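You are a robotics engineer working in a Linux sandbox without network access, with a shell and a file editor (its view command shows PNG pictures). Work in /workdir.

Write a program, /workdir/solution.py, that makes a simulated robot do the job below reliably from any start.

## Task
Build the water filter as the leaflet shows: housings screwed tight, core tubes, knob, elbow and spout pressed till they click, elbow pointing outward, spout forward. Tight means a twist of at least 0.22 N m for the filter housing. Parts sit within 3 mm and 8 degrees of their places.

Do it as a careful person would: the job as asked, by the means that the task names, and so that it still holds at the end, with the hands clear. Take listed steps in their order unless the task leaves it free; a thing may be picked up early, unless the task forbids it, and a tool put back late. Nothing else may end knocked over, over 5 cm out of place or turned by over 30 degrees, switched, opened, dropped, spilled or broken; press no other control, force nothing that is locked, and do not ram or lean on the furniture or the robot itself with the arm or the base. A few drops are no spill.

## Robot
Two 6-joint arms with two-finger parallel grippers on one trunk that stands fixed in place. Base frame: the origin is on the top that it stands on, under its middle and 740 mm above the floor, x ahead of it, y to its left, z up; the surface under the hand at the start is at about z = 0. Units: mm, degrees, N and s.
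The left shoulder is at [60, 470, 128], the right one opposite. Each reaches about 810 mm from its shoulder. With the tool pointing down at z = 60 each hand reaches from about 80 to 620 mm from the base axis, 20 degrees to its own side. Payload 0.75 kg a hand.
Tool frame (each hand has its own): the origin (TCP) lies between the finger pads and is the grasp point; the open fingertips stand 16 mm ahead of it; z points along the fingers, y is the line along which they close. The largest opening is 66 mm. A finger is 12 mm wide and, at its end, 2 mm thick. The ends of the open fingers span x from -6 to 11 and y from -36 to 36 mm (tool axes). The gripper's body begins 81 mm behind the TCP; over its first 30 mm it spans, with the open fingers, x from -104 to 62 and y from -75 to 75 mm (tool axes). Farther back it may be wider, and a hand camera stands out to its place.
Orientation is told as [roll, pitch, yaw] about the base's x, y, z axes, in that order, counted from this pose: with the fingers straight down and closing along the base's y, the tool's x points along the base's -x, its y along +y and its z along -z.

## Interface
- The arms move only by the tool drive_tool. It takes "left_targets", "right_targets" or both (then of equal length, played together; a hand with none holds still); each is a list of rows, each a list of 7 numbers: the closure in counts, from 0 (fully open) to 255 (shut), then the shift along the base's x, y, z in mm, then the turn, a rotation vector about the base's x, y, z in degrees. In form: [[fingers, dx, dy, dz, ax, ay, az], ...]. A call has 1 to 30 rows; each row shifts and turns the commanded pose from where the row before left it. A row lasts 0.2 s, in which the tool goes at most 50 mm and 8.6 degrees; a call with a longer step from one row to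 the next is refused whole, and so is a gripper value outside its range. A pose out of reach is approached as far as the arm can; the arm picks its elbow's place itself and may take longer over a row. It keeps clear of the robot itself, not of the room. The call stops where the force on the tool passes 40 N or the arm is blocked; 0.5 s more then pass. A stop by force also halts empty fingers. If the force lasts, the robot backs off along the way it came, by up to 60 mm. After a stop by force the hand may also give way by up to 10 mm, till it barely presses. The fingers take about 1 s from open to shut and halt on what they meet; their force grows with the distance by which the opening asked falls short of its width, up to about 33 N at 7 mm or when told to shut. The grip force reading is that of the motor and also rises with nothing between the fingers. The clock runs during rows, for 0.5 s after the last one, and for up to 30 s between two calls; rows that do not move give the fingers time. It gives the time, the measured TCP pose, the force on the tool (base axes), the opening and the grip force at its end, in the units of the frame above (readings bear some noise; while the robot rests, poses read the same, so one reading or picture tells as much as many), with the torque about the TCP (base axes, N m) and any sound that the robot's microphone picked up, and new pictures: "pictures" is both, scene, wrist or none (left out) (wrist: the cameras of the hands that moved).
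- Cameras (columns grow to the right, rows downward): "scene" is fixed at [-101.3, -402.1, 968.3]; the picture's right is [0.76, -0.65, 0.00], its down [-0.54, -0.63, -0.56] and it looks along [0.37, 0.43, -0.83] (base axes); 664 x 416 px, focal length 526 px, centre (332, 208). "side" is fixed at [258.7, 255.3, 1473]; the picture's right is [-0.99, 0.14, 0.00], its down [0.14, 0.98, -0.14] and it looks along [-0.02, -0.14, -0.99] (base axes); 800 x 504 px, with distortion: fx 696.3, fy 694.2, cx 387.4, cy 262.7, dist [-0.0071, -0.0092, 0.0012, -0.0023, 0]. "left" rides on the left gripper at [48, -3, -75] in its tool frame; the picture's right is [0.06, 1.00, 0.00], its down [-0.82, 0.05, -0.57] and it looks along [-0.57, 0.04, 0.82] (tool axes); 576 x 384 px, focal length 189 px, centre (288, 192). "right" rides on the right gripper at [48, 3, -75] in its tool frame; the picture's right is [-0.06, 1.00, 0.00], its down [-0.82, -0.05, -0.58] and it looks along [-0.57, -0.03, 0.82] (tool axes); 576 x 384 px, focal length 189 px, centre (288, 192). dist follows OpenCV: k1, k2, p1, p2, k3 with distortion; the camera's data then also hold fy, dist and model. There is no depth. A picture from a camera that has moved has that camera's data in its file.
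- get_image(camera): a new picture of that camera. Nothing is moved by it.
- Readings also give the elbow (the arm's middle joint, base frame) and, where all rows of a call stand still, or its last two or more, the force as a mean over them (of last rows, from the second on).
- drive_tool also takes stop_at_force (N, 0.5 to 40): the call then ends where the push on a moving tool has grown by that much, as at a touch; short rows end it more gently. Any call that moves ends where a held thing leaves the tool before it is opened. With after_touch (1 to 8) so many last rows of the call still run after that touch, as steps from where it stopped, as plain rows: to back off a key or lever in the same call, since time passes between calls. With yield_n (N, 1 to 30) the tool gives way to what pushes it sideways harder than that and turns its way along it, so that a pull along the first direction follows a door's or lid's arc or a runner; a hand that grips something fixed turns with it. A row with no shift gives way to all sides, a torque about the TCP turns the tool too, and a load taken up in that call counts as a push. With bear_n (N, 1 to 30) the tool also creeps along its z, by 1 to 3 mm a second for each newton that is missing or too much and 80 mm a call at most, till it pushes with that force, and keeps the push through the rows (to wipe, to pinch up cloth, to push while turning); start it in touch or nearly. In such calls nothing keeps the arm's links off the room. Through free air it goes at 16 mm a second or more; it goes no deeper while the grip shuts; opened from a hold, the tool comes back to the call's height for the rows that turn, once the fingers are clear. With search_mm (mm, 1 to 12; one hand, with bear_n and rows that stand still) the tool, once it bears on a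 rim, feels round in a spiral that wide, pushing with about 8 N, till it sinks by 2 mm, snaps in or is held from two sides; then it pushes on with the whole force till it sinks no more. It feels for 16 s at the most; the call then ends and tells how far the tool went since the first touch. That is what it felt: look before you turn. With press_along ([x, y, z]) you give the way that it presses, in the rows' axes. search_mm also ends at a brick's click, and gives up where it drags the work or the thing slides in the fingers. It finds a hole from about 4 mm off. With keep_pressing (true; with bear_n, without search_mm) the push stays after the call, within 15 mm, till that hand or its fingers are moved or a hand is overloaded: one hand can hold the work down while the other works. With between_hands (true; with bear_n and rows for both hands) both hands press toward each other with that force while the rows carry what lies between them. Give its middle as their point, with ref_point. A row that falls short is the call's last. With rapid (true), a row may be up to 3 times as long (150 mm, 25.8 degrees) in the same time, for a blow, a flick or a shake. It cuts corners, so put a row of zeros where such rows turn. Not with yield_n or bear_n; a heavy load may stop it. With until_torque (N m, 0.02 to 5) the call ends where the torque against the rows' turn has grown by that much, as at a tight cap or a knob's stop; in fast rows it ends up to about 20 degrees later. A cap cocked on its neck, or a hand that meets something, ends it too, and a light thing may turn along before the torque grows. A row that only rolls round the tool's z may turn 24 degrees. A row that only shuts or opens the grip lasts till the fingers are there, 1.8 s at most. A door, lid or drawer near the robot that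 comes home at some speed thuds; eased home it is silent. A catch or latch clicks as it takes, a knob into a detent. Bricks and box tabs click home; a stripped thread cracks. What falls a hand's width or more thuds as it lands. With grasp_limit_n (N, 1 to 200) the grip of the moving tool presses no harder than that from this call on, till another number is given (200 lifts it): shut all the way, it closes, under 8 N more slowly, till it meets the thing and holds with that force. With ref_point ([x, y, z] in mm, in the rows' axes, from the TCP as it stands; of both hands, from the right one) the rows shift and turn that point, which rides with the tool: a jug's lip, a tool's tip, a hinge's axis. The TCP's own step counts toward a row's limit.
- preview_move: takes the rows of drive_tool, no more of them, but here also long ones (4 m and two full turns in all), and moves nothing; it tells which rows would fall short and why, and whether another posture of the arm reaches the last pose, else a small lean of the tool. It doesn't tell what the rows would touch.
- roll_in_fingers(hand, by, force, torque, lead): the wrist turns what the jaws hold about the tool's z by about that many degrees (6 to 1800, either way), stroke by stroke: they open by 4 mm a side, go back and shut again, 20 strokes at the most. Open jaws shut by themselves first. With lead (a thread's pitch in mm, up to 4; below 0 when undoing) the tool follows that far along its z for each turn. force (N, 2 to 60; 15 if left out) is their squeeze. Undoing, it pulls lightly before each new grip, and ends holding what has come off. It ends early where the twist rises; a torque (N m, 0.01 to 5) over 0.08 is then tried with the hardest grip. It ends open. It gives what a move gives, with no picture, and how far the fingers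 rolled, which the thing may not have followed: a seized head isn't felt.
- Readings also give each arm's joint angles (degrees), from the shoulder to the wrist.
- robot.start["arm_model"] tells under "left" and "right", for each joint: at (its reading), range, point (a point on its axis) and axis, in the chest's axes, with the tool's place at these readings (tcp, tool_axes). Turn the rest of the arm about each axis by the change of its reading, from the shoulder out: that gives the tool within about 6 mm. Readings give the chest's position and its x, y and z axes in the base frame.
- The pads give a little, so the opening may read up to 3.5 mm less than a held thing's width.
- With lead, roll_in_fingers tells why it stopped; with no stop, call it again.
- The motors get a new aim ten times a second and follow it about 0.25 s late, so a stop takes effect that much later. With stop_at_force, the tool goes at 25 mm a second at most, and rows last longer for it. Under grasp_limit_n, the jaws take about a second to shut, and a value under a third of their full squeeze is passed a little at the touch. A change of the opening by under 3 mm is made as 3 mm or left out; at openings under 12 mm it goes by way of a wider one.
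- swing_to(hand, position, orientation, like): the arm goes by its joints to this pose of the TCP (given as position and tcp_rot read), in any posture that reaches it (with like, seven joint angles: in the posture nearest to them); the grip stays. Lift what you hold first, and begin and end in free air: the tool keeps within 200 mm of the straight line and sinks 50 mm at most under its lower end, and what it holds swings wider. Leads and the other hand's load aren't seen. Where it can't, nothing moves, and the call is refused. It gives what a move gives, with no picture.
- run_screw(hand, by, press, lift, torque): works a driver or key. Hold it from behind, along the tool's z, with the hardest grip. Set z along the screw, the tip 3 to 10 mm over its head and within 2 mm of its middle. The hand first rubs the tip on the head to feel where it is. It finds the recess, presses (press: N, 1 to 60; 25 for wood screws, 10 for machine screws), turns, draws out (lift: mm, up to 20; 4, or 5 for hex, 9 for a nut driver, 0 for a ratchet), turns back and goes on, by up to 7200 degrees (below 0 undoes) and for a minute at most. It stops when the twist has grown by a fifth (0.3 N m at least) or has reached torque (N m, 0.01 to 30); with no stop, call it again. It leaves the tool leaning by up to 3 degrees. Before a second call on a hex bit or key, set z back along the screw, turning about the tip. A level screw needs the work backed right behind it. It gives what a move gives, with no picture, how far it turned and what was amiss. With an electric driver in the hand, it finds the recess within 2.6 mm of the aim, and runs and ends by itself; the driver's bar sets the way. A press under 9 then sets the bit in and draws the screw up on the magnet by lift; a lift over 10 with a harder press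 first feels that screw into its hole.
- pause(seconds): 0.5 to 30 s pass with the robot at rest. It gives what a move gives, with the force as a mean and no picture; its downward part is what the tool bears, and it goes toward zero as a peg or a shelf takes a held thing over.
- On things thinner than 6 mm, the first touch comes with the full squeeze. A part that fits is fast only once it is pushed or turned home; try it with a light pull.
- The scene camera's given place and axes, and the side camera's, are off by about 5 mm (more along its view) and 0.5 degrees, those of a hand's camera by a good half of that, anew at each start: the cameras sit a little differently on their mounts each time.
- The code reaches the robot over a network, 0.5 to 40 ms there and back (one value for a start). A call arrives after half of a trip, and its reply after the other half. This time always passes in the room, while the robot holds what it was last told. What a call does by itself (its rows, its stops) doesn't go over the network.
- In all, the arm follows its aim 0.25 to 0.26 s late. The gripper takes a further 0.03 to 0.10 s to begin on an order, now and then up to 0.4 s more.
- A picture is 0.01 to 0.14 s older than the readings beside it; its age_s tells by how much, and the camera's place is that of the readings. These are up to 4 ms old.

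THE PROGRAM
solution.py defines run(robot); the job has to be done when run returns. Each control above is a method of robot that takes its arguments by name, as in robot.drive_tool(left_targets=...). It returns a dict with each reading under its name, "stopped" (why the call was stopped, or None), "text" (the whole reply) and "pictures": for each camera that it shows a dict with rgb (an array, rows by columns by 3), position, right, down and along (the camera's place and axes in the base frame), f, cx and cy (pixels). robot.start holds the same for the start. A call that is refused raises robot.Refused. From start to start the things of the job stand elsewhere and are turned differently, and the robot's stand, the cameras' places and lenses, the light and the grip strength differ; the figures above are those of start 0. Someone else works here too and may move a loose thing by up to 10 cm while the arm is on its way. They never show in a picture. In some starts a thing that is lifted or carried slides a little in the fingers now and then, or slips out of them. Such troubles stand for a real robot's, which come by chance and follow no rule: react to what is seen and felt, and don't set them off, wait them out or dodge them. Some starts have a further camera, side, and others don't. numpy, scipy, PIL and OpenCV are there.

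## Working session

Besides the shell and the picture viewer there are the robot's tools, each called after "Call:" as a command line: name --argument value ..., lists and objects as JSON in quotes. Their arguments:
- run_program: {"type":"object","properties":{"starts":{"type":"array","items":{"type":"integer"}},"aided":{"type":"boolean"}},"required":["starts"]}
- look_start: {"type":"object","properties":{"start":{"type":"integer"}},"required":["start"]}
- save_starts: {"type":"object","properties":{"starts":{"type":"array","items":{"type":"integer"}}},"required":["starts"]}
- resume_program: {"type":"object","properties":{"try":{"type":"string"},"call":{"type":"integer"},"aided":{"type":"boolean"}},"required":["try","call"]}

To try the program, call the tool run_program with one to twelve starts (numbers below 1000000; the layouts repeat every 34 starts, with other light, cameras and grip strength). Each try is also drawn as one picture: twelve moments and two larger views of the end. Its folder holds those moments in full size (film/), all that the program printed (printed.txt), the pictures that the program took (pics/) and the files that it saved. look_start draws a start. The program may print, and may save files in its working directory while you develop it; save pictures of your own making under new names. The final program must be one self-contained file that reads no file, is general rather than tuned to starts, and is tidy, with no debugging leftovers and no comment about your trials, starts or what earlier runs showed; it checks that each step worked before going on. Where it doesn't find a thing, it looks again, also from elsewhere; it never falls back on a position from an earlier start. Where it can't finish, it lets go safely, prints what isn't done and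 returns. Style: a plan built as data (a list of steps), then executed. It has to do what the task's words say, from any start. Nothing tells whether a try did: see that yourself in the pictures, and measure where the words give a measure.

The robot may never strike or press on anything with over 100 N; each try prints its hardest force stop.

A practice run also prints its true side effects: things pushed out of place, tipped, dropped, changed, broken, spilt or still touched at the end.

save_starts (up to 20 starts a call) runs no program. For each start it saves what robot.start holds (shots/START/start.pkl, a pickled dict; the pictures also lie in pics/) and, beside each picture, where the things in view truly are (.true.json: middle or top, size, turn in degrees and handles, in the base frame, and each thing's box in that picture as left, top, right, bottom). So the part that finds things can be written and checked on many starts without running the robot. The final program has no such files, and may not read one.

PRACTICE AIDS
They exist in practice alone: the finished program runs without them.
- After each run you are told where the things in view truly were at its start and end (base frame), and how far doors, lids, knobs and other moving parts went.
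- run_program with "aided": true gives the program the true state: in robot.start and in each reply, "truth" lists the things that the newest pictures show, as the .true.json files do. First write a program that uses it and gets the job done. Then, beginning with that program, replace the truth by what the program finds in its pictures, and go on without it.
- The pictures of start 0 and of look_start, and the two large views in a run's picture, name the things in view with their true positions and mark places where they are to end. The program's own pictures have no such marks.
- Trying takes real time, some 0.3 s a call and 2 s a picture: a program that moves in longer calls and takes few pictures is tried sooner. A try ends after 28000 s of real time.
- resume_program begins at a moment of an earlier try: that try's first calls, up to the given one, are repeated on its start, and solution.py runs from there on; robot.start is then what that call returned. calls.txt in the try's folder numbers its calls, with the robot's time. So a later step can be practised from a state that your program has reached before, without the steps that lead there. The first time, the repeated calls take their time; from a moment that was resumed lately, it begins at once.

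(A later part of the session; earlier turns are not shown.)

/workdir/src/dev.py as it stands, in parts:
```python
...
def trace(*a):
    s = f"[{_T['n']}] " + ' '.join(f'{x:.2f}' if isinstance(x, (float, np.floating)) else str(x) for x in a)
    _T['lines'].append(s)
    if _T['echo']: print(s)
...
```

```bash
cd /workdir && sed -n 28,270p src/arm.py; cat src/dev.py
```

```text
def reading(reply, hand):
    return pose(Rotation.from_euler("xyz", reply[hand + "_tcp_rot"], degrees=True).as_matrix() @ TOOL_DOWN,
                reply[hand + "_position"])


class Arm:
    """Moves one soft arm to true poses: it allows for the joints' offsets, sag and friction, and learns the latter."""

    def __init__(self, robot, hand):
        self.robot, self.hand, self.reply = robot, hand, robot.start
        self.kin = Kinematics(robot.start, hand)
        self.side = np.sign(self.kin.shoulder[1])
        self.offset, self.learnt = np.zeros(6), {1: np.zeros(6), -1: np.zeros(6)}
        self.aim = reading(robot.start, hand)
        self.mount = inv(self.aim) @ camera_pose(robot.start["pictures"][hand])
        self.closure, self.heard, self.shunned = 0.0, "", []
        self.part, self.grip, self.pinch, self.carried, self.sureness = None, None, None, None, 0.0

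    @property
    def q(self):
        return self.kin.inverse(reading(self.reply, self.hand)) + self.offset

    @property
    def T(self):
        return self.kin.forward(self.q)

    @property
    def width(self):
        return self.reply[self.hand + "_width"]

    @property
    def borne(self):
        """The upward force on the tool."""
        return self.reply[self.hand + "_contact_force"][2]

    def within(self, q, slack=0.0):
        """The nearest joint pose that is inside the ranges."""
        return np.clip(q, LOWEST + self.offset - slack, HIGHEST + self.offset + slack)

    def allows(self, q, slack=0.0):
        return np.all(q == self.within(q, slack), axis=-1)

    def body(self):
        """The moving links, as they stand."""
        q = self.q
        T, points, _ = self.kin.chain(q)
        knee = self.kin.shoulder + turn(EZ, q[0]) @ turn(EY, q[1]) @ EZ * 300
        solids = [rod(points[0], knee, 25, BLACK), rod(knee, points[2], 42, BLACK), rod(points[2], points[3], 34, BLACK),
                  Tube(44, -235, -111, BLACK, 0, T), Box((-30, -80, -111), (64, 80, -50), BLACK, T),
                  Box((-125, -28, -150), (-30, 28, -88), BLACK, T), Box((-14, -50, -50), (18, 50, 18), BLACK, T)]
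        return Body(self.hand + " arm", solids, np.eye(4))

    def lag(self, q, way):
        """How far each joint's command has to lead to move it that way (+1 or -1), or to hold it (0)."""
        lever = self.kin.upper * np.sin(np.radians(q[1] + self.kin.crank)) + self.kin.fore * np.sin(np.radians(q[1] + q[2]))
        up = np.array([0.11, 0.6 - 0.0018 * lever, 0.1, 0.21, 0.17, 0.18]) + self.learnt[1]
        down = np.array([-0.11, -0.45 - 0.0041 * lever, -0.75, -0.21, -0.3, -0.18]) + self.learnt[-1]
        return (up + down) / 2 + way * (up - down) / 2

    def lead(self):
        """How far each joint's command is ahead of the joint."""
        return self.kin.inverse(self.aim) + self.offset - self.q

    def learn(self, way, before):
        """Correct the friction bands from where a free move came to rest."""
        q, lag = self.q, self.lead()
        moved = way * (q - before) > 0.15
        beyond = np.maximum(lag - self.lag(q, 1), 0) + np.minimum(lag - self.lag(q, -1), 0)
        error = np.clip(np.where(moved, lag - self.lag(q, way), beyond), -1.5, 1.5)
        gain = np.where(np.abs(error) > 0.4, 0.7, 0.35)
        for edge in (1, -1):
            share = np.where(np.where(moved, way, np.sign(beyond)) == edge, 1.0, 0.4)
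            self.learnt[edge] = np.clip(self.learnt[edge] + error * gain * share, -1.2, 1.2)

    def note(self, reply):
        self.reply = reply
        self.heard += "".join(line for line in reply["text"].split("\n") if line.startswith("heard"))
        told = [l for l in reply["text"].split("\n") if not l.startswith(("left", "right", "chest", "t:", "stops so", "picture"))]  # dbg
        if told: trace("TOLD", *told)  # dbg
        if "commanded pose is now the measured one" in reply["text"]:
            self.aim = reading(reply, self.hand)
        return reply

    def drive(self, rows, **options):
        reply = self.robot.drive_tool(**{self.hand + "_targets": rows}, **options)
        for row in rows:
            self.aim = nudged(self.aim, np.array(row[1:]))
        return self.note(reply)

    def play(self, commands, picture=False, still=0):
        """Send joint commands as rows, and then some rows that stand still."""
        rows, aim = [], self.aim
        for q in commands:
            T = self.kin.forward(self.within(q, 4) - self.offset)
            step, aim = difference(T, aim), T
            count = int(max(np.linalg.norm(step[:3]) / 48, np.linalg.norm(step[3:]) / 8.4)) + 1
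            rows += [[self.closure, *(step / count).tolist()]] * count
        rows += [[self.closure] + [0.0] * 6] * still
        for first in range(0, len(rows), 30):
            some = rows[first:first + 30]
            shown = "wrist" if picture and first + 30 >= len(rows) else "none"
            reply = self.drive(some, pictures=shown)
            if reply["stopped"]:
                raise Interrupted(reply["stopped"])
            if "out of reach" in reply["text"]:
                self.aim = self.kin.forward(self.q - self.offset + self.lag(self.q, 0))
                raise Interrupted("a pose was out of reach")

    def reaches(self, path):
        """Whether the robot would let the arm pass through some joint poses."""
        poses = [self.aim] + [self.kin.forward(q - self.offset) for q in path[::-len(path) // 30][::-1]]
        rows = [[self.closure, *difference(B, A).tolist()] for A, B in zip(poses, poses[1:])]
        return "fall short" not in self.robot.preview_move(**{self.hand + "_targets": rows})["text"]

    def swing(self, T):
        """Go by the joints to a pose as it is read."""
        angles = Rotation.from_matrix(T[:3, :3] @ TOOL_DOWN).as_euler("xyz", degrees=True)
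        reply = self.robot.swing_to(hand=self.hand, position=T[:3, 3].tolist(), orientation=angles.tolist(),
                                    like=self.reply[self.hand + "_joint angles"])
        self.aim = T
        self.note(reply)

    def resync(self):
        """Command the present aim outright, since rows only add to it and their sum drifts."""
        before = self.T  # dbg
        with suppress(self.robot.Refused):
            self.swing(self.aim)
        trace("resync", self.hand, difference(self.T, before)[:3], self.learnt[1], self.learnt[-1])  # dbg

    def follow(self, path, picture=False, free=True, start=None):
        """Pass through joint poses, taking up each joint's friction before it has to move or turn back."""
        commands, way = [], np.zeros(6)
        last = turned_at = self.q if start is None else start
        for index, q in enumerate(path):
            change = q - last
            ahead = path[min(index + 2, len(path) - 1)] - last
            new = np.where(np.abs(change) > 0.08, np.sign(change), np.where(np.abs(ahead) > 0.12, np.sign(ahead), way))
            if index == 0 or new[1] != way[1]:
                commands.append(last + self.lag(last, new))
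            turned_at = np.where(new != way, last, turned_at)
            commands.append(q + self.lag(q, new))
            last, way = q, new
        self.play(commands, picture, still=int(picture))
        if free and np.abs(self.lead() - self.lag(self.q, way)).max() > MOST_DRIFT:
            trace("DRIFT", self.lead() - self.lag(self.q, way))  # dbg
            self.resync()
            self.play([], picture, still=1)
        elif free:
            self.learn(way, turned_at)

    def line(self, goal, step=20.0, start=None):
        """Joint poses along the straight way to a tool pose."""
        T = self.T if start is None else start
        change = difference(goal, T)
        count = int(max(np.linalg.norm(change[:3]) / step, np.linalg.norm(change[3:]) / 7)) + 1
        return [self.kin.inverse(nudged(T, change * k / count)) for k in range(1, count + 1)]

    def nudge(self, goal, point, tolerance, free=True):
        """One small step toward a tool pose, with the joints that bring a point of the tool there most surely."""
        q, T = self.q, self.T
        J = np.radians(self.kin.jacobian(q))
        J = np.vstack([J[:3] + np.cross(J[3:].T, T[:3, :3] @ point).T, np.degrees(J[3:])]) / tolerance[:, None]
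        wanted, options = difference(goal, T, point) / tolerance, []
        for chosen in itertools.product((0, 1), repeat=6):
            A = J * chosen
            change = np.linalg.solve(A.T @ A + 0.05 * np.eye(6), A.T @ wanted)
            options.append((np.sum((A @ change - wanted) ** 2) + 0.6 * np.sum((A * JITTER) ** 2) + 1e3 * (not any(chosen)), change))
        change = min(options, key=lambda option: option[0])[1]
        way = np.sign(change) * (np.abs(change) > 1e-6)
        self.play([q + self.lag(q, way), q + change + self.lag(q, way)])
        if free:
            self.learn(way, q)

    def settle(self, goal, point=(0, 0, 0), across=0.6, height=1.5, lean=0.8, tries=5):
        """Nudge until a point of the tool is where the goal has it. Returns the distance that is left."""
        tolerance = np.array([across, across, height, lean, lean, 2 * lean])
        for attempt in itertools.count():
            error = difference(goal, self.T, point)
            trace("settle", attempt, error)  # dbg
            scaled, distance = error / tolerance / (1 + 0.15 * attempt), np.linalg.norm(error[:3])
            if attempt >= tries + 2 * (distance > 4) or max(np.hypot(*scaled[:2]), np.abs(scaled[2:]).max()) < 1:
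                return distance
            self.nudge(goal, point, tolerance)

    def sink(self, goal, point):
        """Go down toward a tool pose in small steps, each from where the last one ended, so that no force builds up.
        Returns how far above the goal a point of the tool has come to rest."""
        above, stalls, lead = difference(self.T, goal, point)[2], 0, 0.0
        while above > 0.8 and stalls < (2 if self.borne > TOUCH else 5):
            self.nudge(at(0, 0, max(above - 3, -0.3) - lead) @ goal, point, np.array([0.6, 0.6, 0.8, 0.8, 0.8, 1.6]), free=False)
            before, above = above, difference(self.T, goal, point)[2]
            stalls = stalls + 1 if before - above < 0.6 else 0
            lead = lead + 1.5 if stalls else max(lead - (before - above), 0)
            trace("sink", difference(self.T, goal, point), self.reply[self.hand + "_contact_force"])  # dbg
        return above

    def push(self, goal, force, point=(0, 0, 0), rows=4):
        """Lean toward a tool pose and beyond it, so that a point of the tool would press there with a force (N, base axes)."""
        start, q = self.q, self.kin.inverse(goal)
        torque = self.kin.jacobian(q).T @ np.r_[force, np.cross(goal[:3, :3] @ point, force)] / 1000
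        change = q + np.degrees(torque / STIFFNESS) - start
        lead = self.lag(q, np.clip(change / 0.3, -1, 1))
        now = self.lead() - lead
        done = np.clip(now @ change / max(change @ change, 1e-6), 0, 1)
        self.play([start + lead + change * share for share in np.linspace(done, 1, rows + 1)], still=1)

    def relax(self):
        """Let the arm rest where it is, pressing on nothing."""
        with suppress(Interrupted):
            self.play([self.q + self.lag(self.q, 0)])

    def open_to(self, opening):
        """Set the opening for the rows to come."""
        self.closure = float(np.clip(255 * (1 - opening / FULL_OPENING), 0, 255))

    def fingers(self, opening, picture=False):
        self.open_to(opening)
        self.play([], picture, still=2)

    def rub(self, point, reach):
        """Zigzag a point of the tool over a patch with the waist and the wrist, while it goes on pressing."""
        q, middle = self.q, self.kin.inverse(self.aim) + self.offset
        J = np.radians(self.kin.jacobian(q))
        levers = np.linalg.norm((J[:3] + np.cross(J[3:].T, self.T[:3, :3] @ point).T)[:2], axis=0)
        middle[0] = q[0] + self.lag(q, 0)[0]
        commands = np.tile(middle, (int(11 * reach) + 2, 1))
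        commands[:-2, 0] += np.linspace(-1, 1, len(commands) - 2) * (reach / levers[0] + 0.15)
        commands[:-2, 4] += np.resize([1, 1, 0, -1, -1, 0], len(commands) - 2) * (reach / max(levers[4], 2) + 0.24 + 0.08 * levers[4])
        self.play(commands)

    def roll(self, degrees, pace, **options):
        """Turn the tool about its own z by so many degrees a row. Returns whether a torque stopped it."""
        count = int(np.ceil(abs(degrees) / pace))
        row = [self.closure, 0.0, 0.0, 0.0, *(self.aim[:3, 2] * degrees / count).tolist()]
        return bool(self.drive([row] * count, **options)["stopped"])

    def twist(self):
        """The torque with which the tool turns something about its z."""
        return -float(np.dot(self.reply[self.hand + "_wrist_torque"], self.T[:3, 2]))


import pickle, time, traceback
np.set_printoptions(precision=2, suppress=True, linewidth=220)
_T = {'lines': [], 'n': 0, 't0': time.time(), 'echo': False, 'cpu': time.process_time()}
def trace(*a):
    s = f"[{_T['n']}] " + ' '.join(f'{x:.2f}' if isinstance(x, (float, np.floating)) else str(x) for x in a)
    _T['lines'].append(s)
    if _T['echo']: print(s)
_T['snaps'] = []
def keep(tag, j, arm, **k):
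    _T['snaps'].append(dict(tag=tag, n=_T['n'], hand=arm.hand, offset=[a.offset.copy() for a in j.arms], mount=[a.mount.copy() for a in j.arms], white=dict(j.white),
          reply=[{k: v for k, v in a.reply.items() if k not in ('pictures', 'text')} for a in j.arms], base=j.base.T.copy(), rack=j.rack.T.copy(), leaflet=j.leaflet.T.copy(),
          parts=[(p.name, p.T.copy(), p.seat) for p in j.parts], held=None if arm.part is None else (j.parts.index(arm.part), arm.grip.__dict__, arm.pinch, arm.carried), **k))
def _skipping(job, to_do):
    step = to_do[0]
    trace("STEP", step.what); _T['job'] = job
    try: job.perform(step)
    except Failure as trouble:
        print("NOT DONE", step.what, trouble); trace("NOT DONE", step.what, trouble); job.leave(); _T['bad'] = _T.get('bad', 0) + 1
        if _T['bad'] > 2: to_do[1:] = []
    to_do.pop(0); return True
Job.skipping = _skipping
class Rec:
    def __init__(s, robot):
        s.robot = robot; s.start = robot.start; s.Refused = robot.Refused; s.log = [('start', {}, s.strip(robot.start), time.time())]
    def strip(s, r):
        r = dict(r)
        if r.get('pictures'): r['pictures'] = {c: {k: v for k, v in p.items() if k != 'rgb'} for c, p in r['pictures'].items()}
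        return r
    def __getattr__(s, n):
        f = getattr(s.robot, n)
        def g(**k):
            _T['n'] += 1
            try: r = f(**k)
            except s.Refused as e:
                s.log.append((n, k, {'refused': str(e)}, time.time())); raise
            s.log.append((n, k, s.strip(r), time.time())); return r
        return g
    def save(s):
        pickle.dump(s.log, open('log.pkl', 'wb')); pickle.dump(_T['snaps'], open('snaps.pkl', 'wb')); open('trace.txt', 'w').write('\n'.join(_T['lines']) + '\n')
_plain_run = globals().get('run')
def main(robot): _plain_run(robot); measure_turn(_T["job"], "spout")
def tell_truth(robot):
    if 'truth' not in robot.start: return
    seen = {}
    for cam in robot.start['pictures']:
        t = robot.get_image(camera=cam)['truth']
        for x in (t['things'] if isinstance(t, dict) else t):
            if isinstance(x, dict) and any(k in x.get('name', '') for k in ('base', 'spout', 'elbow', 'knob')): seen[x['name']] = (x['centre'][2], x['yaw'], x['tilt'])
    print('TRUTH', seen)
def run(robot):
    rec = Rec(robot)
    try: main(rec)
    except Exception: print(traceback.format_exc()[-900:]); trace(traceback.format_exc())
    finally:
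        print('calls', _T['n'], 'real', int(time.time() - _T['t0']), 'cpu', int(time.process_time() - _T['cpu'])); rec.save()
def measure_turn(job, what):
    part = job.fitted.get(what); out = []
    if part is None: return
    try:
        for view in job.close_looks(apply(part.T, (15, 0, 115)), 160, 2):
            keep("final", job, view.arm, part=job.parts.index(part))
            T = job.see_base(view) @ part.seat
            bend, others = Body('b', part.solids[2:]), job.things([part]) + [Body('s', part.solids[:2], T)]
            sc, U = max((examine([view], bend.moved(T @ spun(y)), others, (0.7, 0.7, 0.5, 0.2, 0.2, 6)) for y in range(-24, 25, 6)), key=lambda o: o[0])
            out.append(f"{wrap(heading(U[:3, 0]) - heading(T[:3, 0])):.1f} ({sc:.2f})")
    except (Failure, Interrupted) as e: out.append(str(e))
    print('TURN', what, *out); job.leave()
```

```bash
cd /workdir && cat src/plan.py | sed -n 1,245p; cat ed.py
```

```text
# ---------------------------------------------------------------- choosing grasps and ways

TURNS = np.array([spun(a) for a in range(0, 360, 15)])
FAR, MARGIN, FOREARM, LONGEST = 25.0, 20.0, 43.0, 599.0


def robot_fixtures(arms):
    """The parts of the robot that stand on the table: its mast and the arms' feet."""
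    mast = [Tube(50, 0, 36, GREY), Tube(42, 36, 110, BLACK), rod((0, 0, 90), (-180, 0, 640), 26, BLACK)]
    feet = [Tube(108, 0, 16, BLACK), Tube(60, 16, 160, BLACK), Box((-200, -48, 0), (0, 48, 58), BLACK)]
    return [Body("mast", mast, np.eye(4))] + [Body("foot", feet, at(*arm.kin.shoulder[:2])) for arm in arms]


def placed(poses, spheres):
    """The middles of a set of spheres, for each of many poses."""
    return spheres[:, :3] @ poses[:, :3, :3].transpose(0, 2, 1) + poses[:, None, :3, 3]


def clearances(bodies, poses, spheres, arm=None):
    """For each pose of a set of spheres, and of the forearm of an arm that has its tool there, the least distance
    (up to FAR) from the table and from each body. What is only vaguely known never counts as touched."""
    points, sizes = placed(poses, spheres), spheres[:, 3]
    if arm:
        elbow, wrist = arm.kin.elbow(arm.kin.inverse(poses)), poses[:, :3, 3] - poses[:, :3, 2] * arm.kin.hand
        points = np.hstack([points, elbow[:, None] + np.linspace(0, 0.9, 10)[:, None] * (wrist - elbow)[:, None]])
        sizes = np.r_[sizes, np.full(10, FOREARM)]
    flat, radii = points.reshape(-1, 3), np.tile(sizes, len(poses))
    least = [np.minimum((points[..., 2] - sizes).min(1), FAR)]
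    for body in bodies:
        away = flat - body.middle
        near = np.flatnonzero(np.einsum("ij,ij->i", away, away) < (body.reach + radii + FAR) ** 2)
        if len(near):
            gaps = np.full(len(flat), FAR)
            gaps[near] = np.minimum(body.gap(flat[near], FAR + radii[near]) - radii[near], FAR)
            least.append(np.maximum(gaps.reshape(len(poses), -1).min(1), -np.inf if isinstance(body, Body) else 1.0))
    return np.array(least).T


def shoulder_room(arm, poses):
    """About how far the hand is from the space round its shoulder that the robot keeps free."""
    return np.linalg.norm(poses[..., :3, 3] - 70 * poses[..., :3, 2] - np.r_[arm.kin.shoulder[:2], 60], axis=-1) - 180


def self_clearance(arm, poses, q):
    """How far the hand stays from its own arm and shoulder."""
    spheres = hand_spheres(FULL_OPENING)[-20:-3]
    points, elbow = placed(poses, spheres), arm.kin.elbow(q)
    wrist = poses[:, :3, 3] - poses[:, :3, 2] * arm.kin.hand
    least = np.maximum(shoulder_room(arm, poses), 0.4 * shoulder_room(arm, poses) + 15)
    for a, b in ((elbow, 0.2 * elbow + 0.8 * wrist), (arm.kin.shoulder + 0 * elbow, elbow)):
        along, to = (b - a)[:, None], points - a[:, None]
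        share = np.clip(np.sum(to * along, -1) / np.sum(along * along, -1), 0, 1)
        least = np.minimum(least, (np.linalg.norm(to - share[..., None] * along, axis=-1) - spheres[:, 3] - 30).min(1))
    return least


class Grasps:
    """All ways to hold a kind of part: tool poses in its frame, by class (grip and tilt) and by turn about its axis."""

    def __init__(self, kind, grips):
        self.classes = [(grip, tilt) for grip in grips for tilt in grip.tilts]
        self.tools = np.array([TURNS @ hand_pose((0, grip.aside, grip.height), 0, tilt) @ at(-PAD_X, 0, grip.depth - FINGERTIP)
                               for grip, tilt in self.classes])
        self.cost = np.full(self.tools.shape[:2], np.inf)
        for row, (grip, _) in enumerate(self.classes):
            itself = Body(kind.name, [*kind.solids, *kind.guards * (not grip.lying)], at(0, 0, 1000))
            self.cost[row, clearances([itself], itself.T @ self.tools[row], hand_spheres(grip.width + 2)).min(1) > 0.3] = grip.cost


def approach_opening(grip):
    return min(grip.width + 16, FULL_OPENING)


def release_opening(grip):
    return min(grip.width + 10, FULL_OPENING)


def pose_costs(arm, tools, opening, rise, bodies, slack=0.0, slope=0.0, presses=False):
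    """What it costs an arm to stand at each tool pose and that much above it; infinite where it can't,
    even with its limits eased by slack (mm and degrees). The fingers have to close about level, or up to a slope.
    An arm that presses should be well bent, as a stretched one reads forces that are not there."""
    raised = at(0, 0, rise) @ tools
    q, above = arm.kin.inverse(tools), arm.kin.inverse(raised)
    tilt = np.degrees(np.arccos(np.clip(-tools[:, 2, 2], -1, 1)))
    level = (tilt < 96 + slack) & (np.abs(tools[:, 2, 1]) < 0.13 + 0.03 * slack + slope)
    good = np.flatnonzero(arm.allows(q, slack) & arm.allows(above, 2 * slack) & level)
    cost = np.full(len(tools), np.inf)
    if len(good):
        q, above, tilt = q[good], above[good], tilt[good]
        gaps = clearances(bodies, tools[good], hand_spheres(opening), arm)
        own = np.minimum(self_clearance(arm, tools[good], q), self_clearance(arm, raised[good], above))
        price = (tilt / 35) ** 2 + np.sum(2 * np.clip(1 - gaps[:, 1:] / 10, 0, 1) ** 2, axis=1)
        price += (np.maximum(46 - above[:, 2], 0) / 10) ** 2 + (np.maximum(30 - q[:, 4], 0) / 12) ** 2
        price += (np.maximum(tools[good, 2, :3] @ arm.mount[:3, 2] + 0.55, 0) / 0.4) ** 2 + presses * np.clip(64 - q[:, 2], 0, 15) / 3
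        price += (q[:, 3] / 70) ** 2 + 0.3 * (q[:, 5] / 120) ** 2 + 4 * np.clip(1 - own / 25, 0, 1) ** 2
        price += np.maximum(20 - shoulder_room(arm, tools[good]), 0) / 6
        for T in arm.shunned:
            alike = np.einsum("nij,ij->n", tools[good, :3, :3], T[:3, :3]) > 2.85
            price += 4 * (alike & (np.linalg.norm(tools[good, :3, 3] - T[:3, 3], axis=1) < 25))
        cost[good] = np.where((gaps.min(1) > 0.8 - slack) & (own > 3 - slack), price, np.inf)
    return cost


def grasp_costs(arm, kind, T, opening, rise, bodies, presses=False):
    """The cost of each of a kind's grasps, with the part at T."""
    grasps, costs = kind.grasps, np.full(kind.grasps.cost.shape, np.inf)
    for grip in T[2, 2] < 0.6 and [grip for grip in kind.grips if grip.lying] or kind.grips:
        rows = [k for k, (other, _) in enumerate(grasps.classes) if other is grip]
        usable = np.isfinite(grasps.cost[rows])
        some = np.full(usable.shape, np.inf)
        slope = np.hypot(*T[:2, 2]) if T[2, 2] > 0.85 else 0.0
        some[usable] = pose_costs(arm, T @ grasps.tools[rows][usable], opening(grip), rise, bodies, 0, slope, presses)
        costs[rows] = some
    return costs


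@dataclass
class Transfer:
    """A way to take a part, and where to put it down first if it can't go straight to its place."""
    cost: float
    arm: Arm
    part: Part
    grasp: tuple
    stopover: np.ndarray


class Ways:
    """For each arm and grasp of a part: what it costs to take it, and to get it to its place from there on."""

    def __init__(self, arms, part, take, leave):
        self.arms, self.part, self.take = arms, part, take + part.kind.grasps.cost
        self.leave, self.over, self.stopovers = self.leaving(leave), np.zeros(leave.shape, int), [None]

    def leaving(self, costs):
        """A round part may be left with any turn."""
        return np.broadcast_to(costs.min(2, keepdims=True), costs.shape) if self.part.kind.round else costs

    def widen(self, stopovers):
        """Also allow for putting the part down at one of these poses and taking it anew."""
        known = self.leave + self.part.kind.grasps.cost
        for T, costs in stopovers:
            onward = self.leaving(costs) + (costs + known).min() + 2
            self.over[onward < self.leave] = len(self.stopovers)
            self.leave = np.minimum(self.leave, onward)
            self.stopovers.append(T)

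    def bar(self, transfer):
        self.take[(self.arms.index(transfer.arm), *transfer.grasp)] = np.inf

    def best(self):
        total = self.take + self.leave
        index = np.unravel_index(total.argmin(), total.shape)
        return Transfer(total[index], self.arms[index[0]], self.part, index[1:], self.stopovers[self.over[index]])


def part_spheres(part):
    """Spheres that cover a part, in its own frame."""
    spheres = []
    for solid in part.solids:
        size = min(solid.radius, 9.0)
        for z in np.linspace(solid.z0, solid.z1, int((solid.z1 - solid.z0) / 14) + 2):
            ring = TURNS[::3, :3, 0] * (solid.radius - 0.5 * size) + z * EZ if solid.radius > 9 else [z * EZ]
            spheres += [(*p, 0.7 * size) for p in apply(solid.frame, ring)]
    return np.array(spheres)


def lowest(part, T):
    """The height of a part's lowest point at a pose."""
    return min(apply(T @ solid.frame, solid.outline(np.zeros(3), 4.0)[0])[:, 2].min() for solid in part.solids)


def lifted(arm, q, level):
    """The joint pose with the tool raised to a level: drawn in if the arm is too short, and leant if the wrist can't bend so far."""
    T = arm.kin.forward(q)
    if T[2, 3] >= level:
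        return q
    T[2, 3] = level
    wrist = apply(T, (0, 0, -arm.kin.hand)) - arm.kin.shoulder
    T[:2, 3] += min(np.sqrt(max(LONGEST ** 2 - wrist[2] ** 2, 0)) - np.hypot(*wrist[:2]), 0) * unit(wrist[:2])
    return arm.within(arm.kin.inverse(T))


def between(arm, a, b, step=38.0):
    """Joint poses from a to b, at most a row apart."""
    shares = np.linspace(0, 1, 9)
    poses = [arm.kin.forward(a + (b - a) * s) for s in shares]
    steps = np.array([difference(B, A) for A, B in zip(poses, poses[1:])])
    count = int(8 * max(np.linalg.norm(steps[:, :3], axis=1).max() / step, np.linalg.norm(steps[:, 3:], axis=1).max() / 7.6)) + 1
    return [a + (b - a) * k / count for k in range(1, count + 1)]


def arch(arm, start, end, level, detour, steps):
    """Joint poses straight up from start to a level, across by way of a detour's poses, and straight down to end."""
    def climb(q, step):
        low = arm.kin.forward(q)[2, 3]
        return [q] + [lifted(arm, q, z) for z in np.linspace(low, level, int(np.ceil(max(level - low, 0) / step)) + 1)[1:]]

    up, down = climb(start, steps[0]), climb(end, steps[2])[::-1]
    corners = [up[-1], *detour, down[0]]
    return np.array(up + [q for a, b in zip(corners, corners[1:]) for q in between(arm, a, b, steps[1])] + down[1:])


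def crowding(arm, path, bodies, spheres):
    """How much a way through joint poses lacks of its margin to things; near its ends less is asked."""
    poses = np.array([arm.kin.forward(q) for q in path])
    gaps = np.c_[clearances(bodies, poses, spheres, arm), self_clearance(arm, poses, path)]
    away = np.linalg.norm(poses[:, None, :3, 3] - poses[[0, -1], :3, 3], axis=2)
    wanted = np.minimum((gaps[[0, -1]] + 0.25 * np.maximum(away[..., None] - 20, 0) - 2).min(1), MARGIN)
    return np.sum(np.maximum(wanted - gaps, 0) ** 2 * (1 + 9 * (gaps < 3)))


def route(arm, goal, bodies):
    """A way to a tool pose: up as far as is needed, across (by a detour, if need be), and down."""
    start, end = arm.q, arm.kin.inverse(goal)
    spheres = hand_spheres(max(arm.width, FULL_OPENING * (1 - arm.closure / 255)))
    if arm.part:
        held = part_spheres(arm.part)
        spheres = np.vstack([spheres, np.c_[apply(arm.carried, held[:, :3]), held[:, 3]]])
    if np.linalg.norm(goal[:2, 3] - arm.T[:2, 3]) > 120:
        bodies = bodies + [Body("loose things", [Box((-900, -900, 0), (900, 900, 60), GREY)], np.eye(4))]
    levels, chance, options = np.arange(min(arm.T[2, 3], goal[2, 3], 400), 420, 20), np.random.default_rng(0), []
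    for attempt, level in enumerate([*levels, *chance.choice(levels, 60)]):
        detour, price = [], 0.05 * level
        if attempt >= len(levels):
            halfway = (lifted(arm, start, level) + lifted(arm, end, level)) / 2
            detour = [arm.within(halfway + chance.normal((0, -10, 0, 0, 0, 0), (15, 12, 20, 25, 20, 30)))]
            price = 60 + 0.3 * arm.kin.forward(detour[0])[2, 3]
        options.append((crowding(arm, arch(arm, start, end, level, detour, (18, 18, 18)), bodies, spheres), price, level, detour))
        if min(option[0] for option in options) <= (300 if attempt + 1 >= len(levels) else 0):
            break
    lack, _, level, detour = min(options, key=lambda option: option[0] + option[1])
    if lack > 30 or detour: trace("route", round(lack), len(options), round(level), len(detour))  # dbg
    return list(arch(arm, start, end, level, detour, (30, 38, 25))[1:])


def backed_off(tool, part, clear):
    """A tool pose drawn back and up until its fingers are clear of a part by so much."""
    poses = np.array([at(*unit(EZ - tool[:3, 2]) * way) @ tool for way in range(6, 160, 2)])
    return poses[np.argmax(clearances([part], poses, hand_spheres(0)).min(1) >= clear)]
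def sub(f,a,b,n=1):
    f=f if '/' in f else f'src/{f}.py'
    s=open(f).read(); assert s.count(a)>=1,(f,a); assert n==0 or s.count(a)==1,('multiple',f,a); open(f,'w').write(s.replace(a,b))
def cut(f,a,b,new):
    """replace from the start of a up to (not including) b"""
    f=f if '/' in f else f'src/{f}.py'
    s=open(f).read(); assert s.count(a)==1,(f,a,s.count(a)); i=s.index(a); k=len(s) if b is None else s.index(b,i+len(a)); open(f,'w').write(s[:i]+new+s[k:])
```

```bash
cd /workdir && cat src/sight.py src/find.py
```

```text
# ---------------------------------------------------------------- the cameras

FINGER_OUTLINE = np.array([(21.1, 29.8, -48), (8.3, 0.5, 16.8), (-1.4, 0, 15.3), (-27.2, 7.1, -56)])


def finger_outline(width, side):
    """Corners of one finger's silhouette, in the tool frame."""
    return (FINGER_OUTLINE + (0, width / 2, 0)) * (1, side, 1)


def table_colour(views):
    """The usual colour of the work top in some views of one camera."""
    x, y = np.meshgrid(np.arange(60, 480, 12.0), np.arange(-400, 400, 12.0))
    points, samples = np.c_[x.ravel(), y.ravel(), 0 * x.ravel()], []
    for view in views:
        pixels = view.project(points)
        samples.append(view.colours(pixels[view.sees(pixels)]) * view.white)
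    samples = np.vstack(samples)
    plain = (samples.min(1) > 0.6 * samples.max(1)) & (samples.mean(1) > 40)
    return np.percentile(samples[plain], 45, axis=0) if plain.sum() > 20 else views[0].white


def hide_fingers(view, tool, width):
    for side in (1, -1):
        corners = view.project(apply(tool, finger_outline(width, side)))
        border = view.middle[0] + 400 * side
        polygon = np.vstack([(border, corners[0, 1] - 25), corners, (corners[3, 0], 500), (border, 500)]).astype(np.int32)
        cv2.fillPoly(view.usable, [polygon], 0)
        cv2.polylines(view.usable, [polygon], True, 0, 5)


def hide_bodies(view, bodies):
    h, w = view.usable.shape
    u, v = np.meshgrid(np.arange(4, w, 8.0), np.arange(4, h, 8.0))
    covered = (cast(bodies, view.eye, view.rays(np.c_[u.ravel(), v.ravel()]))[2] >= 0).reshape(u.shape).astype(np.uint8)
    view.usable[cv2.resize(cv2.dilate(covered, np.ones((3, 3))), (w, h), interpolation=cv2.INTER_NEAREST) > 0] = 0


def fit_mount(views, mount, width):
    """A hand camera's true pose in its tool frame, from the outline of the fingers. Returns it and how sure it is."""
    view = copy.copy(views[0])
    view.image, view.T = np.median([v.image for v in views], axis=0), mount
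    points, ways = [], []
    for side in (1, -1):
        corners = finger_outline(width, side)
        for a, b, shares in zip(corners, corners[1:], ((0.15, 0.93, 16), (0.25, 0.75, 4), (0.06, 0.9, 16))):
            points.append(a + np.linspace(*shares)[:, None] * (b - a))
            ways += [side * unit(b - a)] * shares[2]
    points, x = np.vstack(points), np.zeros(6)
    for reach in (16, 10, 5, 3, 2):
        view.T = nudged(mount, x)
        pixels = view.project(points)
        along = view.project(points + 0.2 * np.array(ways)) - pixels
        normal = np.c_[-along[:, 1], along[:, 0]] / np.linalg.norm(along, axis=1, keepdims=True)
        shifts = np.arange(-reach, reach + 0.1, 0.5)
        grey = {d: view.colours(pixels + (shifts[:, None, None] + d) * normal).mean(-1) for d in (-2, -1, 1, 2)}
        shift, height = peaks((grey[1] - grey[-1]) * (grey[-2] < 0.45 * grey[2]), shifts)
        found = pixels + shift[:, None] * normal
        x, information = solve(lambda y: np.sum((view.pixels(apply(inv(nudged(mount, y)), points)) - found) * normal, axis=1),
                               2.0 * (height > 0.12), x, (3, 3, 3, 0.3, 0.3, 0.3), 0.3 * reach)
    trace("mount", x, np.mean(height > 0.12))  # dbg
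    return nudged(mount, x)


def locate(view, body, others, reach):
    """A body's pose as one hand camera sees it, when the camera's aim may be off by reach pixels."""
    coarse = view.blurred(1.2)
    edges, shifts = Edges(coarse, body, others, 5, stride=2), np.arange(-reach, reach + 1, 3) / view.f
    turns = Rotation.from_rotvec([(a, b, roll) for a in shifts for b in shifts for roll in np.radians((-6, -3, 0, 3, 6))]).as_matrix()
    poses = view.T @ np.array([pose(R) for R in turns]) @ inv(view.T) @ body.T
    best = body.moved(poses[edges.support(poses).argmax()])
    return fit([view], best, others, (20, 20, 20, 8, 8, 8), widths=(6, 4, 3, 2, 1.5, 1.5))


def calibrate(arms, base, sightings):
    """Fit the joints' offsets and the base's place to sightings of it: (arm, joint readings, base's pose in the camera)."""
    def place(x):
        return nudged(base.T, np.array([x[0], x[1], 0, 0, 0, x[2]]))

    def misses(x):
        offsets = dict(zip(arms, x[3:].reshape(-1, 6)))
        return np.concatenate([difference(arm.kin.forward(q + offsets[arm]) @ arm.mount @ seen, place(x), (0, 0, BASE_TOP))
                               / (1, 1, 1, 0.35, 0.35, 0.3) for arm, q, seen in sightings])

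    x = np.r_[0, 0, 0, np.concatenate([arm.offset for arm in arms])]
    for scale in (30, 8, 3, 3):
        x, _ = solve(misses, 1.0, x, [12, 12, 3] + [2, 0.8, 0.8, 4, 2.5, 4] * len(arms), scale)
    for arm, offset in zip(arms, x[3:].reshape(-1, 6)):
        arm.offset = offset
    trace("calibrated", len(sightings), x, misses(x).reshape(-1, 6).std(0))  # dbg
    return place(x)


# ---------------------------------------------------------------- finding things

TABLE_AREA = ((-30.0, -470.0), (720.0, 660.0))
ALL_TURNS, HEIGHTS = range(0, 360, 12), (6.0, 16.0, 29.0, 48.0, 70.0, 116.0)


def tinged(colours):
    """Colours with their hue stressed over their brightness."""
    return 2.2 * colours - 1.2 * colours.mean(-1, keepdims=True)


class Overhead:
    """Plan views of an area, made from several views; at each height the things that end there show sharply."""

    def __init__(self, views, area=TABLE_AREA, step=2.5):
        self.views, self.step, self.layers, self.known = views, step, {}, []
        self.x, self.y = np.meshgrid(*(np.arange(a, b, step) for a, b in zip(*area)), indexing="ij")

    def layer(self, z):
        """Colour and smoothness of the plane at a height, and where it is seen at all."""
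        if z not in self.layers:
            points = np.stack([self.x, self.y, z + 0 * self.x], -1).astype(np.float32)
            values, coarseness = [], []
            for view in self.views:
                local = (points - view.eye.astype(np.float32)) @ view.T[:3, :3].astype(np.float32)
                pixels = view.pixels(local)
                grain = np.einsum("ijk,ijk->ij", local, local) / view.f / max(view.eye[2] - z, 1)
                values.append(cv2.remap(view.textured(), pixels.astype(np.float32), None, cv2.INTER_LINEAR))
                coarseness.append(np.where(view.sees(pixels) & (local[..., 2] > 20) & (grain < 6), grain, np.inf))
            best = np.argsort(coarseness, axis=0)[:5]
            seen = np.isfinite(np.take_along_axis(np.array(coarseness), best, 0))
            ranked = np.sort(np.where(seen[..., None], np.take_along_axis(np.array(values), best[..., None], 0), np.inf), axis=0)
            count = seen.sum(0)[None, ..., None]
            middle = (np.take_along_axis(ranked, np.maximum(count - 1, 0) // 2, 0) + np.take_along_axis(ranked, count // 2, 0))[0] / 2
            self.layers[z] = np.where(count[0] > 0, middle, 1).astype(np.float32), count[0, ..., 0] > 0
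        return self.layers[z]

    def under(self, body, margin):
        """Where a body stands, or within a margin of it."""
        covered = np.zeros(self.x.shape, np.uint8)
        for solid in body.solids:
            corners = apply(body.T @ solid.frame, solid.outline(np.zeros(3), 6.0)[0])
            if corners[:, 2].min() < 60:
                cells = np.rint((corners[:, :2] - (self.x[0, 0], self.y[0, 0])) / self.step).astype(np.int32)
                cv2.fillConvexPoly(covered, cv2.convexHull(cells[:, ::-1].copy()), 1)
        size = 2 * int(margin / self.step) + 1
        return cv2.dilate(covered, cv2.getStructuringElement(cv2.MORPH_ELLIPSE, (size, size))) > 0

    def explain(self, bodies):
        """From now on, take what looks like these bodies in their places for bare table."""
        self.known += [(self.under(body, 6), body.name) for body in bodies]

    def surroundings(self):
        """All wide areas that look unlike the table and are not yet explained."""
        colours = self.unexplained(HEIGHTS[0])[..., :3]
        grey = np.maximum(colours.mean(-1), 0.05)
        odd = ((grey < 0.62) | (np.ptp(colours, axis=-1) > 0.22 * grey)).astype(np.uint8)
        disc = cv2.getStructuringElement(cv2.MORPH_ELLIPSE, (int(75 / self.step) | 1,) * 2)
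        return cv2.morphologyEx(cv2.blur(255 * odd, (int(30 / self.step),) * 2) // 150, cv2.MORPH_OPEN, disc)

    def explain_surroundings(self):
        """From now on, pass over the surroundings."""
        disc = cv2.getStructuringElement(cv2.MORPH_ELLIPSE, (int(36 / self.step) | 1,) * 2)
        self.known.append((cv2.dilate(self.surroundings(), disc) > 0, "surroundings"))

    def unexplained(self, z):
        image = self.layer(z)[0].copy()
        hue = image[..., :3] / np.maximum(image[..., :3].mean(-1, keepdims=True), 0.05)
        for covered, name in self.known:
            if name == "rack":
                covered = covered & (np.linalg.norm(hue - np.divide(WOOD, np.mean(WOOD)), axis=-1) < 0.27)
            elif name == "base":
                covered = covered & (np.ptp(hue, axis=-1) < 0.6)
            image[covered] = 1
        return image


class Surroundings:
    """What lies round the work, such as trays and bins: a low obstacle of unknown shape."""

    middle, reach, height = np.zeros(3), 2000.0, 45.0

    def __init__(self, overhead):
        self.corner, self.step = np.array([overhead.x[0, 0], overhead.y[0, 0]]), overhead.step
        self.distance = np.minimum(cv2.distanceTransform(1 - overhead.surroundings(), cv2.DIST_L2, 3), 1e3) * overhead.step

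    def gap(self, points, within=None):
        cells = np.clip(np.rint((points[:, :2] - self.corner) / self.step).astype(int), 0, np.array(self.distance.shape) - 1)
        return np.hypot(self.distance[cells[:, 0], cells[:, 1]], np.maximum(points[:, 2] - self.height, 0))


def overlap(part, other):
    """Whether two parts would take up much the same room."""
    return np.mean(other.gap(apply(part.T, part_spheres(part)[:, :3])) < 1.5) > 0.2 or (
        part.kind is other.kind and np.linalg.norm(part.middle - other.middle) < 0.6 * part.reach)


def stencil(body, step):
    """A body's plan view with a margin of table: colours, weights, and the usual height of what shows."""
    half = int((np.hypot(*body.middle[:2]) + body.reach + 12) / step)
    x, y = np.meshgrid(*[(np.arange(-2 * half - 1, 2 * half + 1) + 0.5) * step / 2] * 2, indexing="ij")
    rays = np.c_[x.ravel(), y.ravel(), np.full(x.size, -5000.0)]
    depth, colours, who = cast([body], np.array([0, 0, 5000.0]), rays / np.linalg.norm(rays, axis=1, keepdims=True))
    size = (2 * half + 1,) * 2
    covered = (who == 0).reshape(x.shape).astype(np.float32)
    shade = 1 - 0.5 * (1 - covered) * cv2.GaussianBlur(covered, (0, 0), 10 / step)
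    colours = cv2.GaussianBlur(colours.reshape(*x.shape, 3).astype(np.float32) * shade[..., None], (0, 0), 3 / step)
    inside = cv2.resize(covered, size, interpolation=cv2.INTER_AREA)
    weights = cv2.dilate(inside, cv2.getStructuringElement(cv2.MORPH_ELLIPSE, (11, 11) if is_shiny(body.solids[0]) else (7, 7)))
    return cv2.resize(colours, size, interpolation=cv2.INTER_AREA), weights / weights.sum(), np.percentile(5000 - depth[who == 0], 60)


def candidates(overhead, body, turns, count):
    """The likeliest poses of a body that rests on a top as its own pose says, each with its likeness."""
    colours, weights, height = stencil(body, overhead.step)
    half, image = len(weights) // 2, overhead.unexplained(min(HEIGHTS, key=lambda z: abs(z - height)))
    if is_shiny(body.solids[0]):
        image, colours = image[..., 3:], np.maximum(4 * cv2.GaussianBlur(colours, (0, 0), 1.4)[..., :1] - 3, 0.7)
    else:
        image, colours = tinged(image[..., :3]), tinged(colours)
    usual = np.tensordot(weights, colours, 2)
    energy = np.sum(weights[..., None] * (colours - usual) ** 2)
    powers = np.dstack([image, np.sum(image ** 2, axis=-1)])
    best, yaws = np.full(overhead.x.shape, -np.inf), np.zeros(overhead.x.shape)
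    for yaw in turns:
        turning = cv2.getRotationMatrix2D((half, half), yaw, 1)
        pattern = cv2.warpAffine(np.dstack([weights[..., None] * (colours - usual), weights]), turning, weights.shape)
        means = cv2.filter2D(powers, -1, pattern[..., -1] / pattern[..., -1].sum())
        shared = sum(cv2.filter2D(image[..., c], -1, pattern[..., c]) for c in range(len(usual)))
        scatter = means[..., -1] + np.sum(0.3 * (means[..., :-1] - usual) ** 2 - means[..., :-1] ** 2, axis=-1)
        likeness = 2 * shared / (energy + scatter)
        yaws[likeness > best], best = yaw, np.maximum(best, likeness)
    found = []
    for _ in range(count):
        k = np.unravel_index(best.argmax(), best.shape)
        found.append((best[k], at(overhead.x[k], overhead.y[k]) @ spun(yaws[k]) @ body.T))
        best[np.hypot(overhead.x - overhead.x[k], overhead.y - overhead.y[k]) < max(0.5 * body.reach, 12)] = -np.inf
    return found


def sweep(views, body, others, poses):
    """Of many poses near the body's own, the one whose edges the views bear out best."""
    sets = [Edges(view.blurred(1.2), body, others, 4, stride=1.5) for view in views]
    support = [sum(len(edges) * edges.support(some) for edges in sets) for some in np.array_split(poses, len(poses) // 1000 + 1)]
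    return poses[np.concatenate(support).argmax()]


def spread(T, xs, ys, yaws=(0,)):
    """A pose shifted over a grid, and turned about its own upright."""
    turned = [pose(turn(EZ, yaw) @ T[:3, :3], T[:3, 3]) for yaw in yaws]
    shifts = np.zeros((len(xs) * len(ys), 1, 4, 4))
    shifts[:, 0, :2, 3] = list(itertools.product(xs, ys))
    return (shifts + turned).reshape(-1, 4, 4)


def nearest_views(views, body, count):
    """The views that show a body largest."""
    middle, ranked = body.middle, []
    around = middle + 0.6 * body.reach * np.vstack([np.zeros(3), np.eye(3), -np.eye(3)])
    for view in views:
        share = np.mean(view.sees(view.project(around)))
        if share > 0.5 and (middle - view.eye) @ view.T[:3, 2] > 20:
            ranked.append((np.linalg.norm(middle - view.eye) / view.f / share ** 2, len(ranked), view))
    return [view for _, _, view in sorted(ranked)[:count]]


def hue_miss(views, body, others):
    """How far the hue that the views show on a body is from its own."""
    misses = []
    for view in views:
        middle = body.middle
        steps = np.linspace(-1, 1, 15) * view.f * body.reach / np.linalg.norm(middle - view.eye)
        pixels = view.project(middle) + np.array(list(itertools.product(steps, steps)))
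        pixels = pixels[view.sees(pixels)]
        _, expected, who = cast([body, *others], view.eye, view.rays(pixels))
        seen, expected = view.colours(pixels[who == 0]) + 0.15, expected[who == 0] + 0.15
        misses += list(np.linalg.norm(seen / seen.mean(1, keepdims=True) - expected / expected.mean(1, keepdims=True), axis=1))
    return np.median(misses) if misses else 1.0


def stands_open(view, part):
    """Whether a view from above shows glass within the rim of a standing housing, where its lid should be."""
    tints = []
    for radii in ((5, 10, 15), (26,)):
        points = np.vstack([radius * TURNS[:, :3, 0] + part.kind.lid * EZ for radius in radii])
        pixels = view.project(apply(part.T, points))
        red, green, blue = view.colours(pixels[view.sees(pixels)]).T
        if len(red) < len(points) / 2:
            return False
        tints.append(np.median(3 * (blue - red) / (red + green + blue + 0.1)))
    return tints[0] > tints[1] + 0.07


def ridge_share(views, part):
    """The share of a lying tube along which the views show it darker than its two sides, and those alike, as no edge does."""
    sides = np.outer((-12, 0, 12), unit(np.cross(EZ, part.T[:3, 2])))
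    points, ridged = apply(part.T, np.outer(np.linspace(8, 100, 12), EZ)) + sides[:, None], []
    for view in nearest_views(views, part, 4):
        pixels = view.project(points)
        left, middle, right = view.colours(pixels)
        darker = middle.mean(1) < 0.97 * np.minimum(left.mean(1), right.mean(1))
        ridged += list((darker & (np.linalg.norm(left - right, axis=1) < 0.3))[view.sees(pixels).all(0)])
    return np.mean(ridged) if ridged else 0.0


def examine(views, body, others, prior=(4, 4, 0.7, 0.3, 0.3, 6), widths=(4, 2.5, 2), hue=0.25):
    """Fit a guessed pose to the views that show it best. Returns how well they bear it out (0 to 1), and the pose."""
    views = nearest_views(views, body, 4) if len(views) > 1 else views
    T, agreed, count = fit(views, body, others, prior, widths=widths, slack=1.3)
    return agreed / (count + 12) * np.clip(2 - hue_miss(views, body.moved(T), others) / hue, 0, 1), T
```

```bash
cd /workdir && cat > t96.py <<'EOF'
import glob,re,collections
rows=[]
for f in sorted(glob.glob('runs/0[23]*/trace.txt')):
    t=open(f).read()
    s=re.findall(r'sighting (\w+) (\d+) (\d+)',t)
    if not s: continue
    good=collections.Counter(h for h,a,c in s if int(c)>100 and int(a)>0.62*int(c))
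    b=re.search(r'\] base ([\d.]+)',t); r=re.search(r'\] rack ([\d.]+)',t)
    if r: rows.append((f[5:-10],good['left'],good['right'],float(b[1]),float(r[1])))
print(len(rows))
for k in (1,2,3,4): print([ (r[0],r[k]) for r in sorted(rows,key=lambda r:r[k])[:5]])
EOF
python t96.py; head -30 runs/034_start103/calls.txt; ls runs/034_start103; grep -c snap runs/034_start103/calls.txt; awk 'length>130{print FILENAME":"FNR": "$0}' src/{head,kin,shapes,parts,view,arm,plan,sight,find,place,job,steps}.py | grep -v "# dbg"
```

```text
111
[('020_start18', 7), ('020_start27', 7), ('020_start3', 7), ('020_start33', 7), ('020_start4', 7)]
[('020_start18', 7), ('020_start27', 7), ('020_start3', 7), ('020_start33', 7), ('020_start4', 7)]
[('031_start105', 0.45), ('033_start116', 0.46), ('028_start72', 0.49), ('021_start30', 0.51), ('024_start30', 0.51)]
[('028_start80', 0.49), ('028_start68', 0.53), ('025_start26', 0.54), ('034_start127', 0.54), ('024_start14', 0.55)]
1 1.8 s swing_to
2 4.1 s swing_to
3 4.1 s get_image
4 4.2 s get_image
5 8.4 s drive_tool
6 14.2 s drive_tool
7 16.1 s drive_tool
8 18.9 s drive_tool
9 21.9 s drive_tool
10 24.2 s drive_tool
11 26.8 s drive_tool
12 29.4 s drive_tool
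13 33.0 s drive_tool
14 35.9 s drive_tool
15 38.5 s drive_tool
16 42.3 s drive_tool
17 45.1 s drive_tool
18 48.5 s drive_tool
19 50.7 s drive_tool
20 53.5 s drive_tool
21 56.4 s drive_tool
22 59.0 s drive_tool
23 61.4 s drive_tool
24 63.3 s drive_tool
25 65.7 s drive_tool
26 68.5 s drive_tool
27 70.6 s drive_tool
28 73.6 s drive_tool
29 92.5 s drive_tool
30 95.5 s drive_tool
calls.txt
film
film.png
log.pkl
pics
printed.txt
snaps.pkl
solution.py
trace.txt
0
src/parts.py:60:     bends = [(0, 0, 18), (0, 0, 96), (3, 0, 106.5), (10.5, 0, 114), (21, 0, 117), (32, 0, 117), (42, 0, 113), (46, 0, 103), (46, 0, 96)]
src/arm.py:195:             options.append((np.sum((A @ change - wanted) ** 2) + 0.6 * np.sum((A * JITTER) ** 2) + 1e3 * (not any(chosen)), change))
src/arm.py:256:         commands[:-2, 4] += np.resize([1, 1, 0, -1, -1, 0], len(commands) - 2) * (reach / max(levers[4], 2) + 0.24 + 0.08 * levers[4])
src/plan.py:69:             self.cost[row, clearances([itself], itself.T @ self.tools[row], hand_spheres(grip.width + 2)).min(1) > 0.3] = grip.cost
src/plan.py:96:         price += (np.maximum(tools[good, 2, :3] @ arm.mount[:3, 2] + 0.55, 0) / 0.4) ** 2 + presses * np.clip(64 - q[:, 2], 0, 15) / 3
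src/plan.py:175:     """The joint pose with the tool raised to a level: drawn in if the arm is too short, and leant if the wrist can't bend so far."""
src/sight.py:71:     turns = Rotation.from_rotvec([(a, b, roll) for a in shifts for b in shifts for roll in np.radians((-6, -3, 0, 3, 6))]).as_matrix()
src/find.py:36:             middle = (np.take_along_axis(ranked, np.maximum(count - 1, 0) // 2, 0) + np.take_along_axis(ranked, count // 2, 0))[0] / 2
src/find.py:112:     return cv2.resize(colours, size, interpolation=cv2.INTER_AREA), weights / weights.sum(), np.percentile(5000 - depth[who == 0], 60)
src/place.py:7: TABLE_LOOKS = [((300, 430), -80, 0, 240, -8), ((400, 290), -50, 20, 230, 0), ((130, 220), 0, 0, 230, -8), ((420, 130), 30, 20, 230, 0)]
src/place.py:93:         turned = np.array([hand_pose((0, 0, 0), facing, tilt) for facing in range(0, 360, 20) for tilt in (-30, -15, 0, 12, 24, 36)])
src/place.py:194:         """Whether a point is far from the arms or the leaflet, among the things round the work, or hard by an edge of the furniture."""
src/place.py:195:         far = min(np.linalg.norm(point - arm.kin.shoulder) for arm in self.arms) > 640 or abs(point[1] - self.leaflet.T[1, 3]) > 540
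src/place.py:201:         """How far to believe in a seeming part: less in a remote place, near one that could not be taken, or if it is a mere edge."""
src/job.py:75:             worth = np.where(room > 14, np.minimum(room, 50) - 0.2 * np.linalg.norm(points - anchors[len(spots) % 2], axis=1), -np.inf)
src/job.py:112:         leave = np.array([grasp_costs(arm, kind, target, release_opening, rise, self.standing(), step.fasten == "click") for arm in self.arms])
src/job.py:165:         """Pick a part up; false if a close look shows that it has to be taken in another way, or if it eludes the hand time and again."""
src/job.py:210:         arm.carried = nudged(arm.carried, np.r_[0, -apply(arm.carried, arm.pinch)[1], 0, np.degrees(np.cross(axis, axis * (1, 0, 1)))], arm.pinch)
src/job.py:234:                   for x in np.arange(-7.5, 8, 1.5) for z in np.arange(-9, np.clip(way_out, 1, 10), 1.5) for swing in range(-24, 25, 3)]
src/job.py:245:         costs = pose_costs(arm, target @ turns @ inv(arm.carried), release_opening(arm.grip), rise, self.standing(), SLACK, presses=True)
src/job.py:284:         rests += [(30 + 2 * apply(T, part.centre)[2] - 2 * lowest(part, T), at(*-apply(T, part.centre)[:2], -lowest(part, T)) @ T) for T in askew]
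src/job.py:287:             for spot, roll in itertools.product(self.free_spots(part, 0.85 * part.reach if price else part.solids[0].radius, 6), rolls):
src/job.py:367:         rubs = [(2.5, floor + 1.3 if step.fasten == "click" else caught), (4.5, caught)] if np.isfinite(step.inside) else [(2.0, caught)]
src/job.py:425:         costs = np.array([price + pose_costs(arm, part.T @ tools, opening, rise, self.standing([part]), presses=True) for arm in self.arms])
src/job.py:469:             tried += [tested(nudged(step.pose(step.rim - 6.5), np.r_[3 * way, 16 * np.cross(EZ, way)]), 5, 0.06) for way in TURNS[::3, :3, 0]]
src/job.py:580:             if step.what in self.fast or laid and off[2] < 2.8 + 2 * (attempt and not soft) and (attempt or np.hypot(*off[:2]) < 2.6):
src/job.py:593:             view = self.screw(step) if step.fasten == "screw" else self.tamp(step, height, np.zeros(3) if off is None else off[3:])
```

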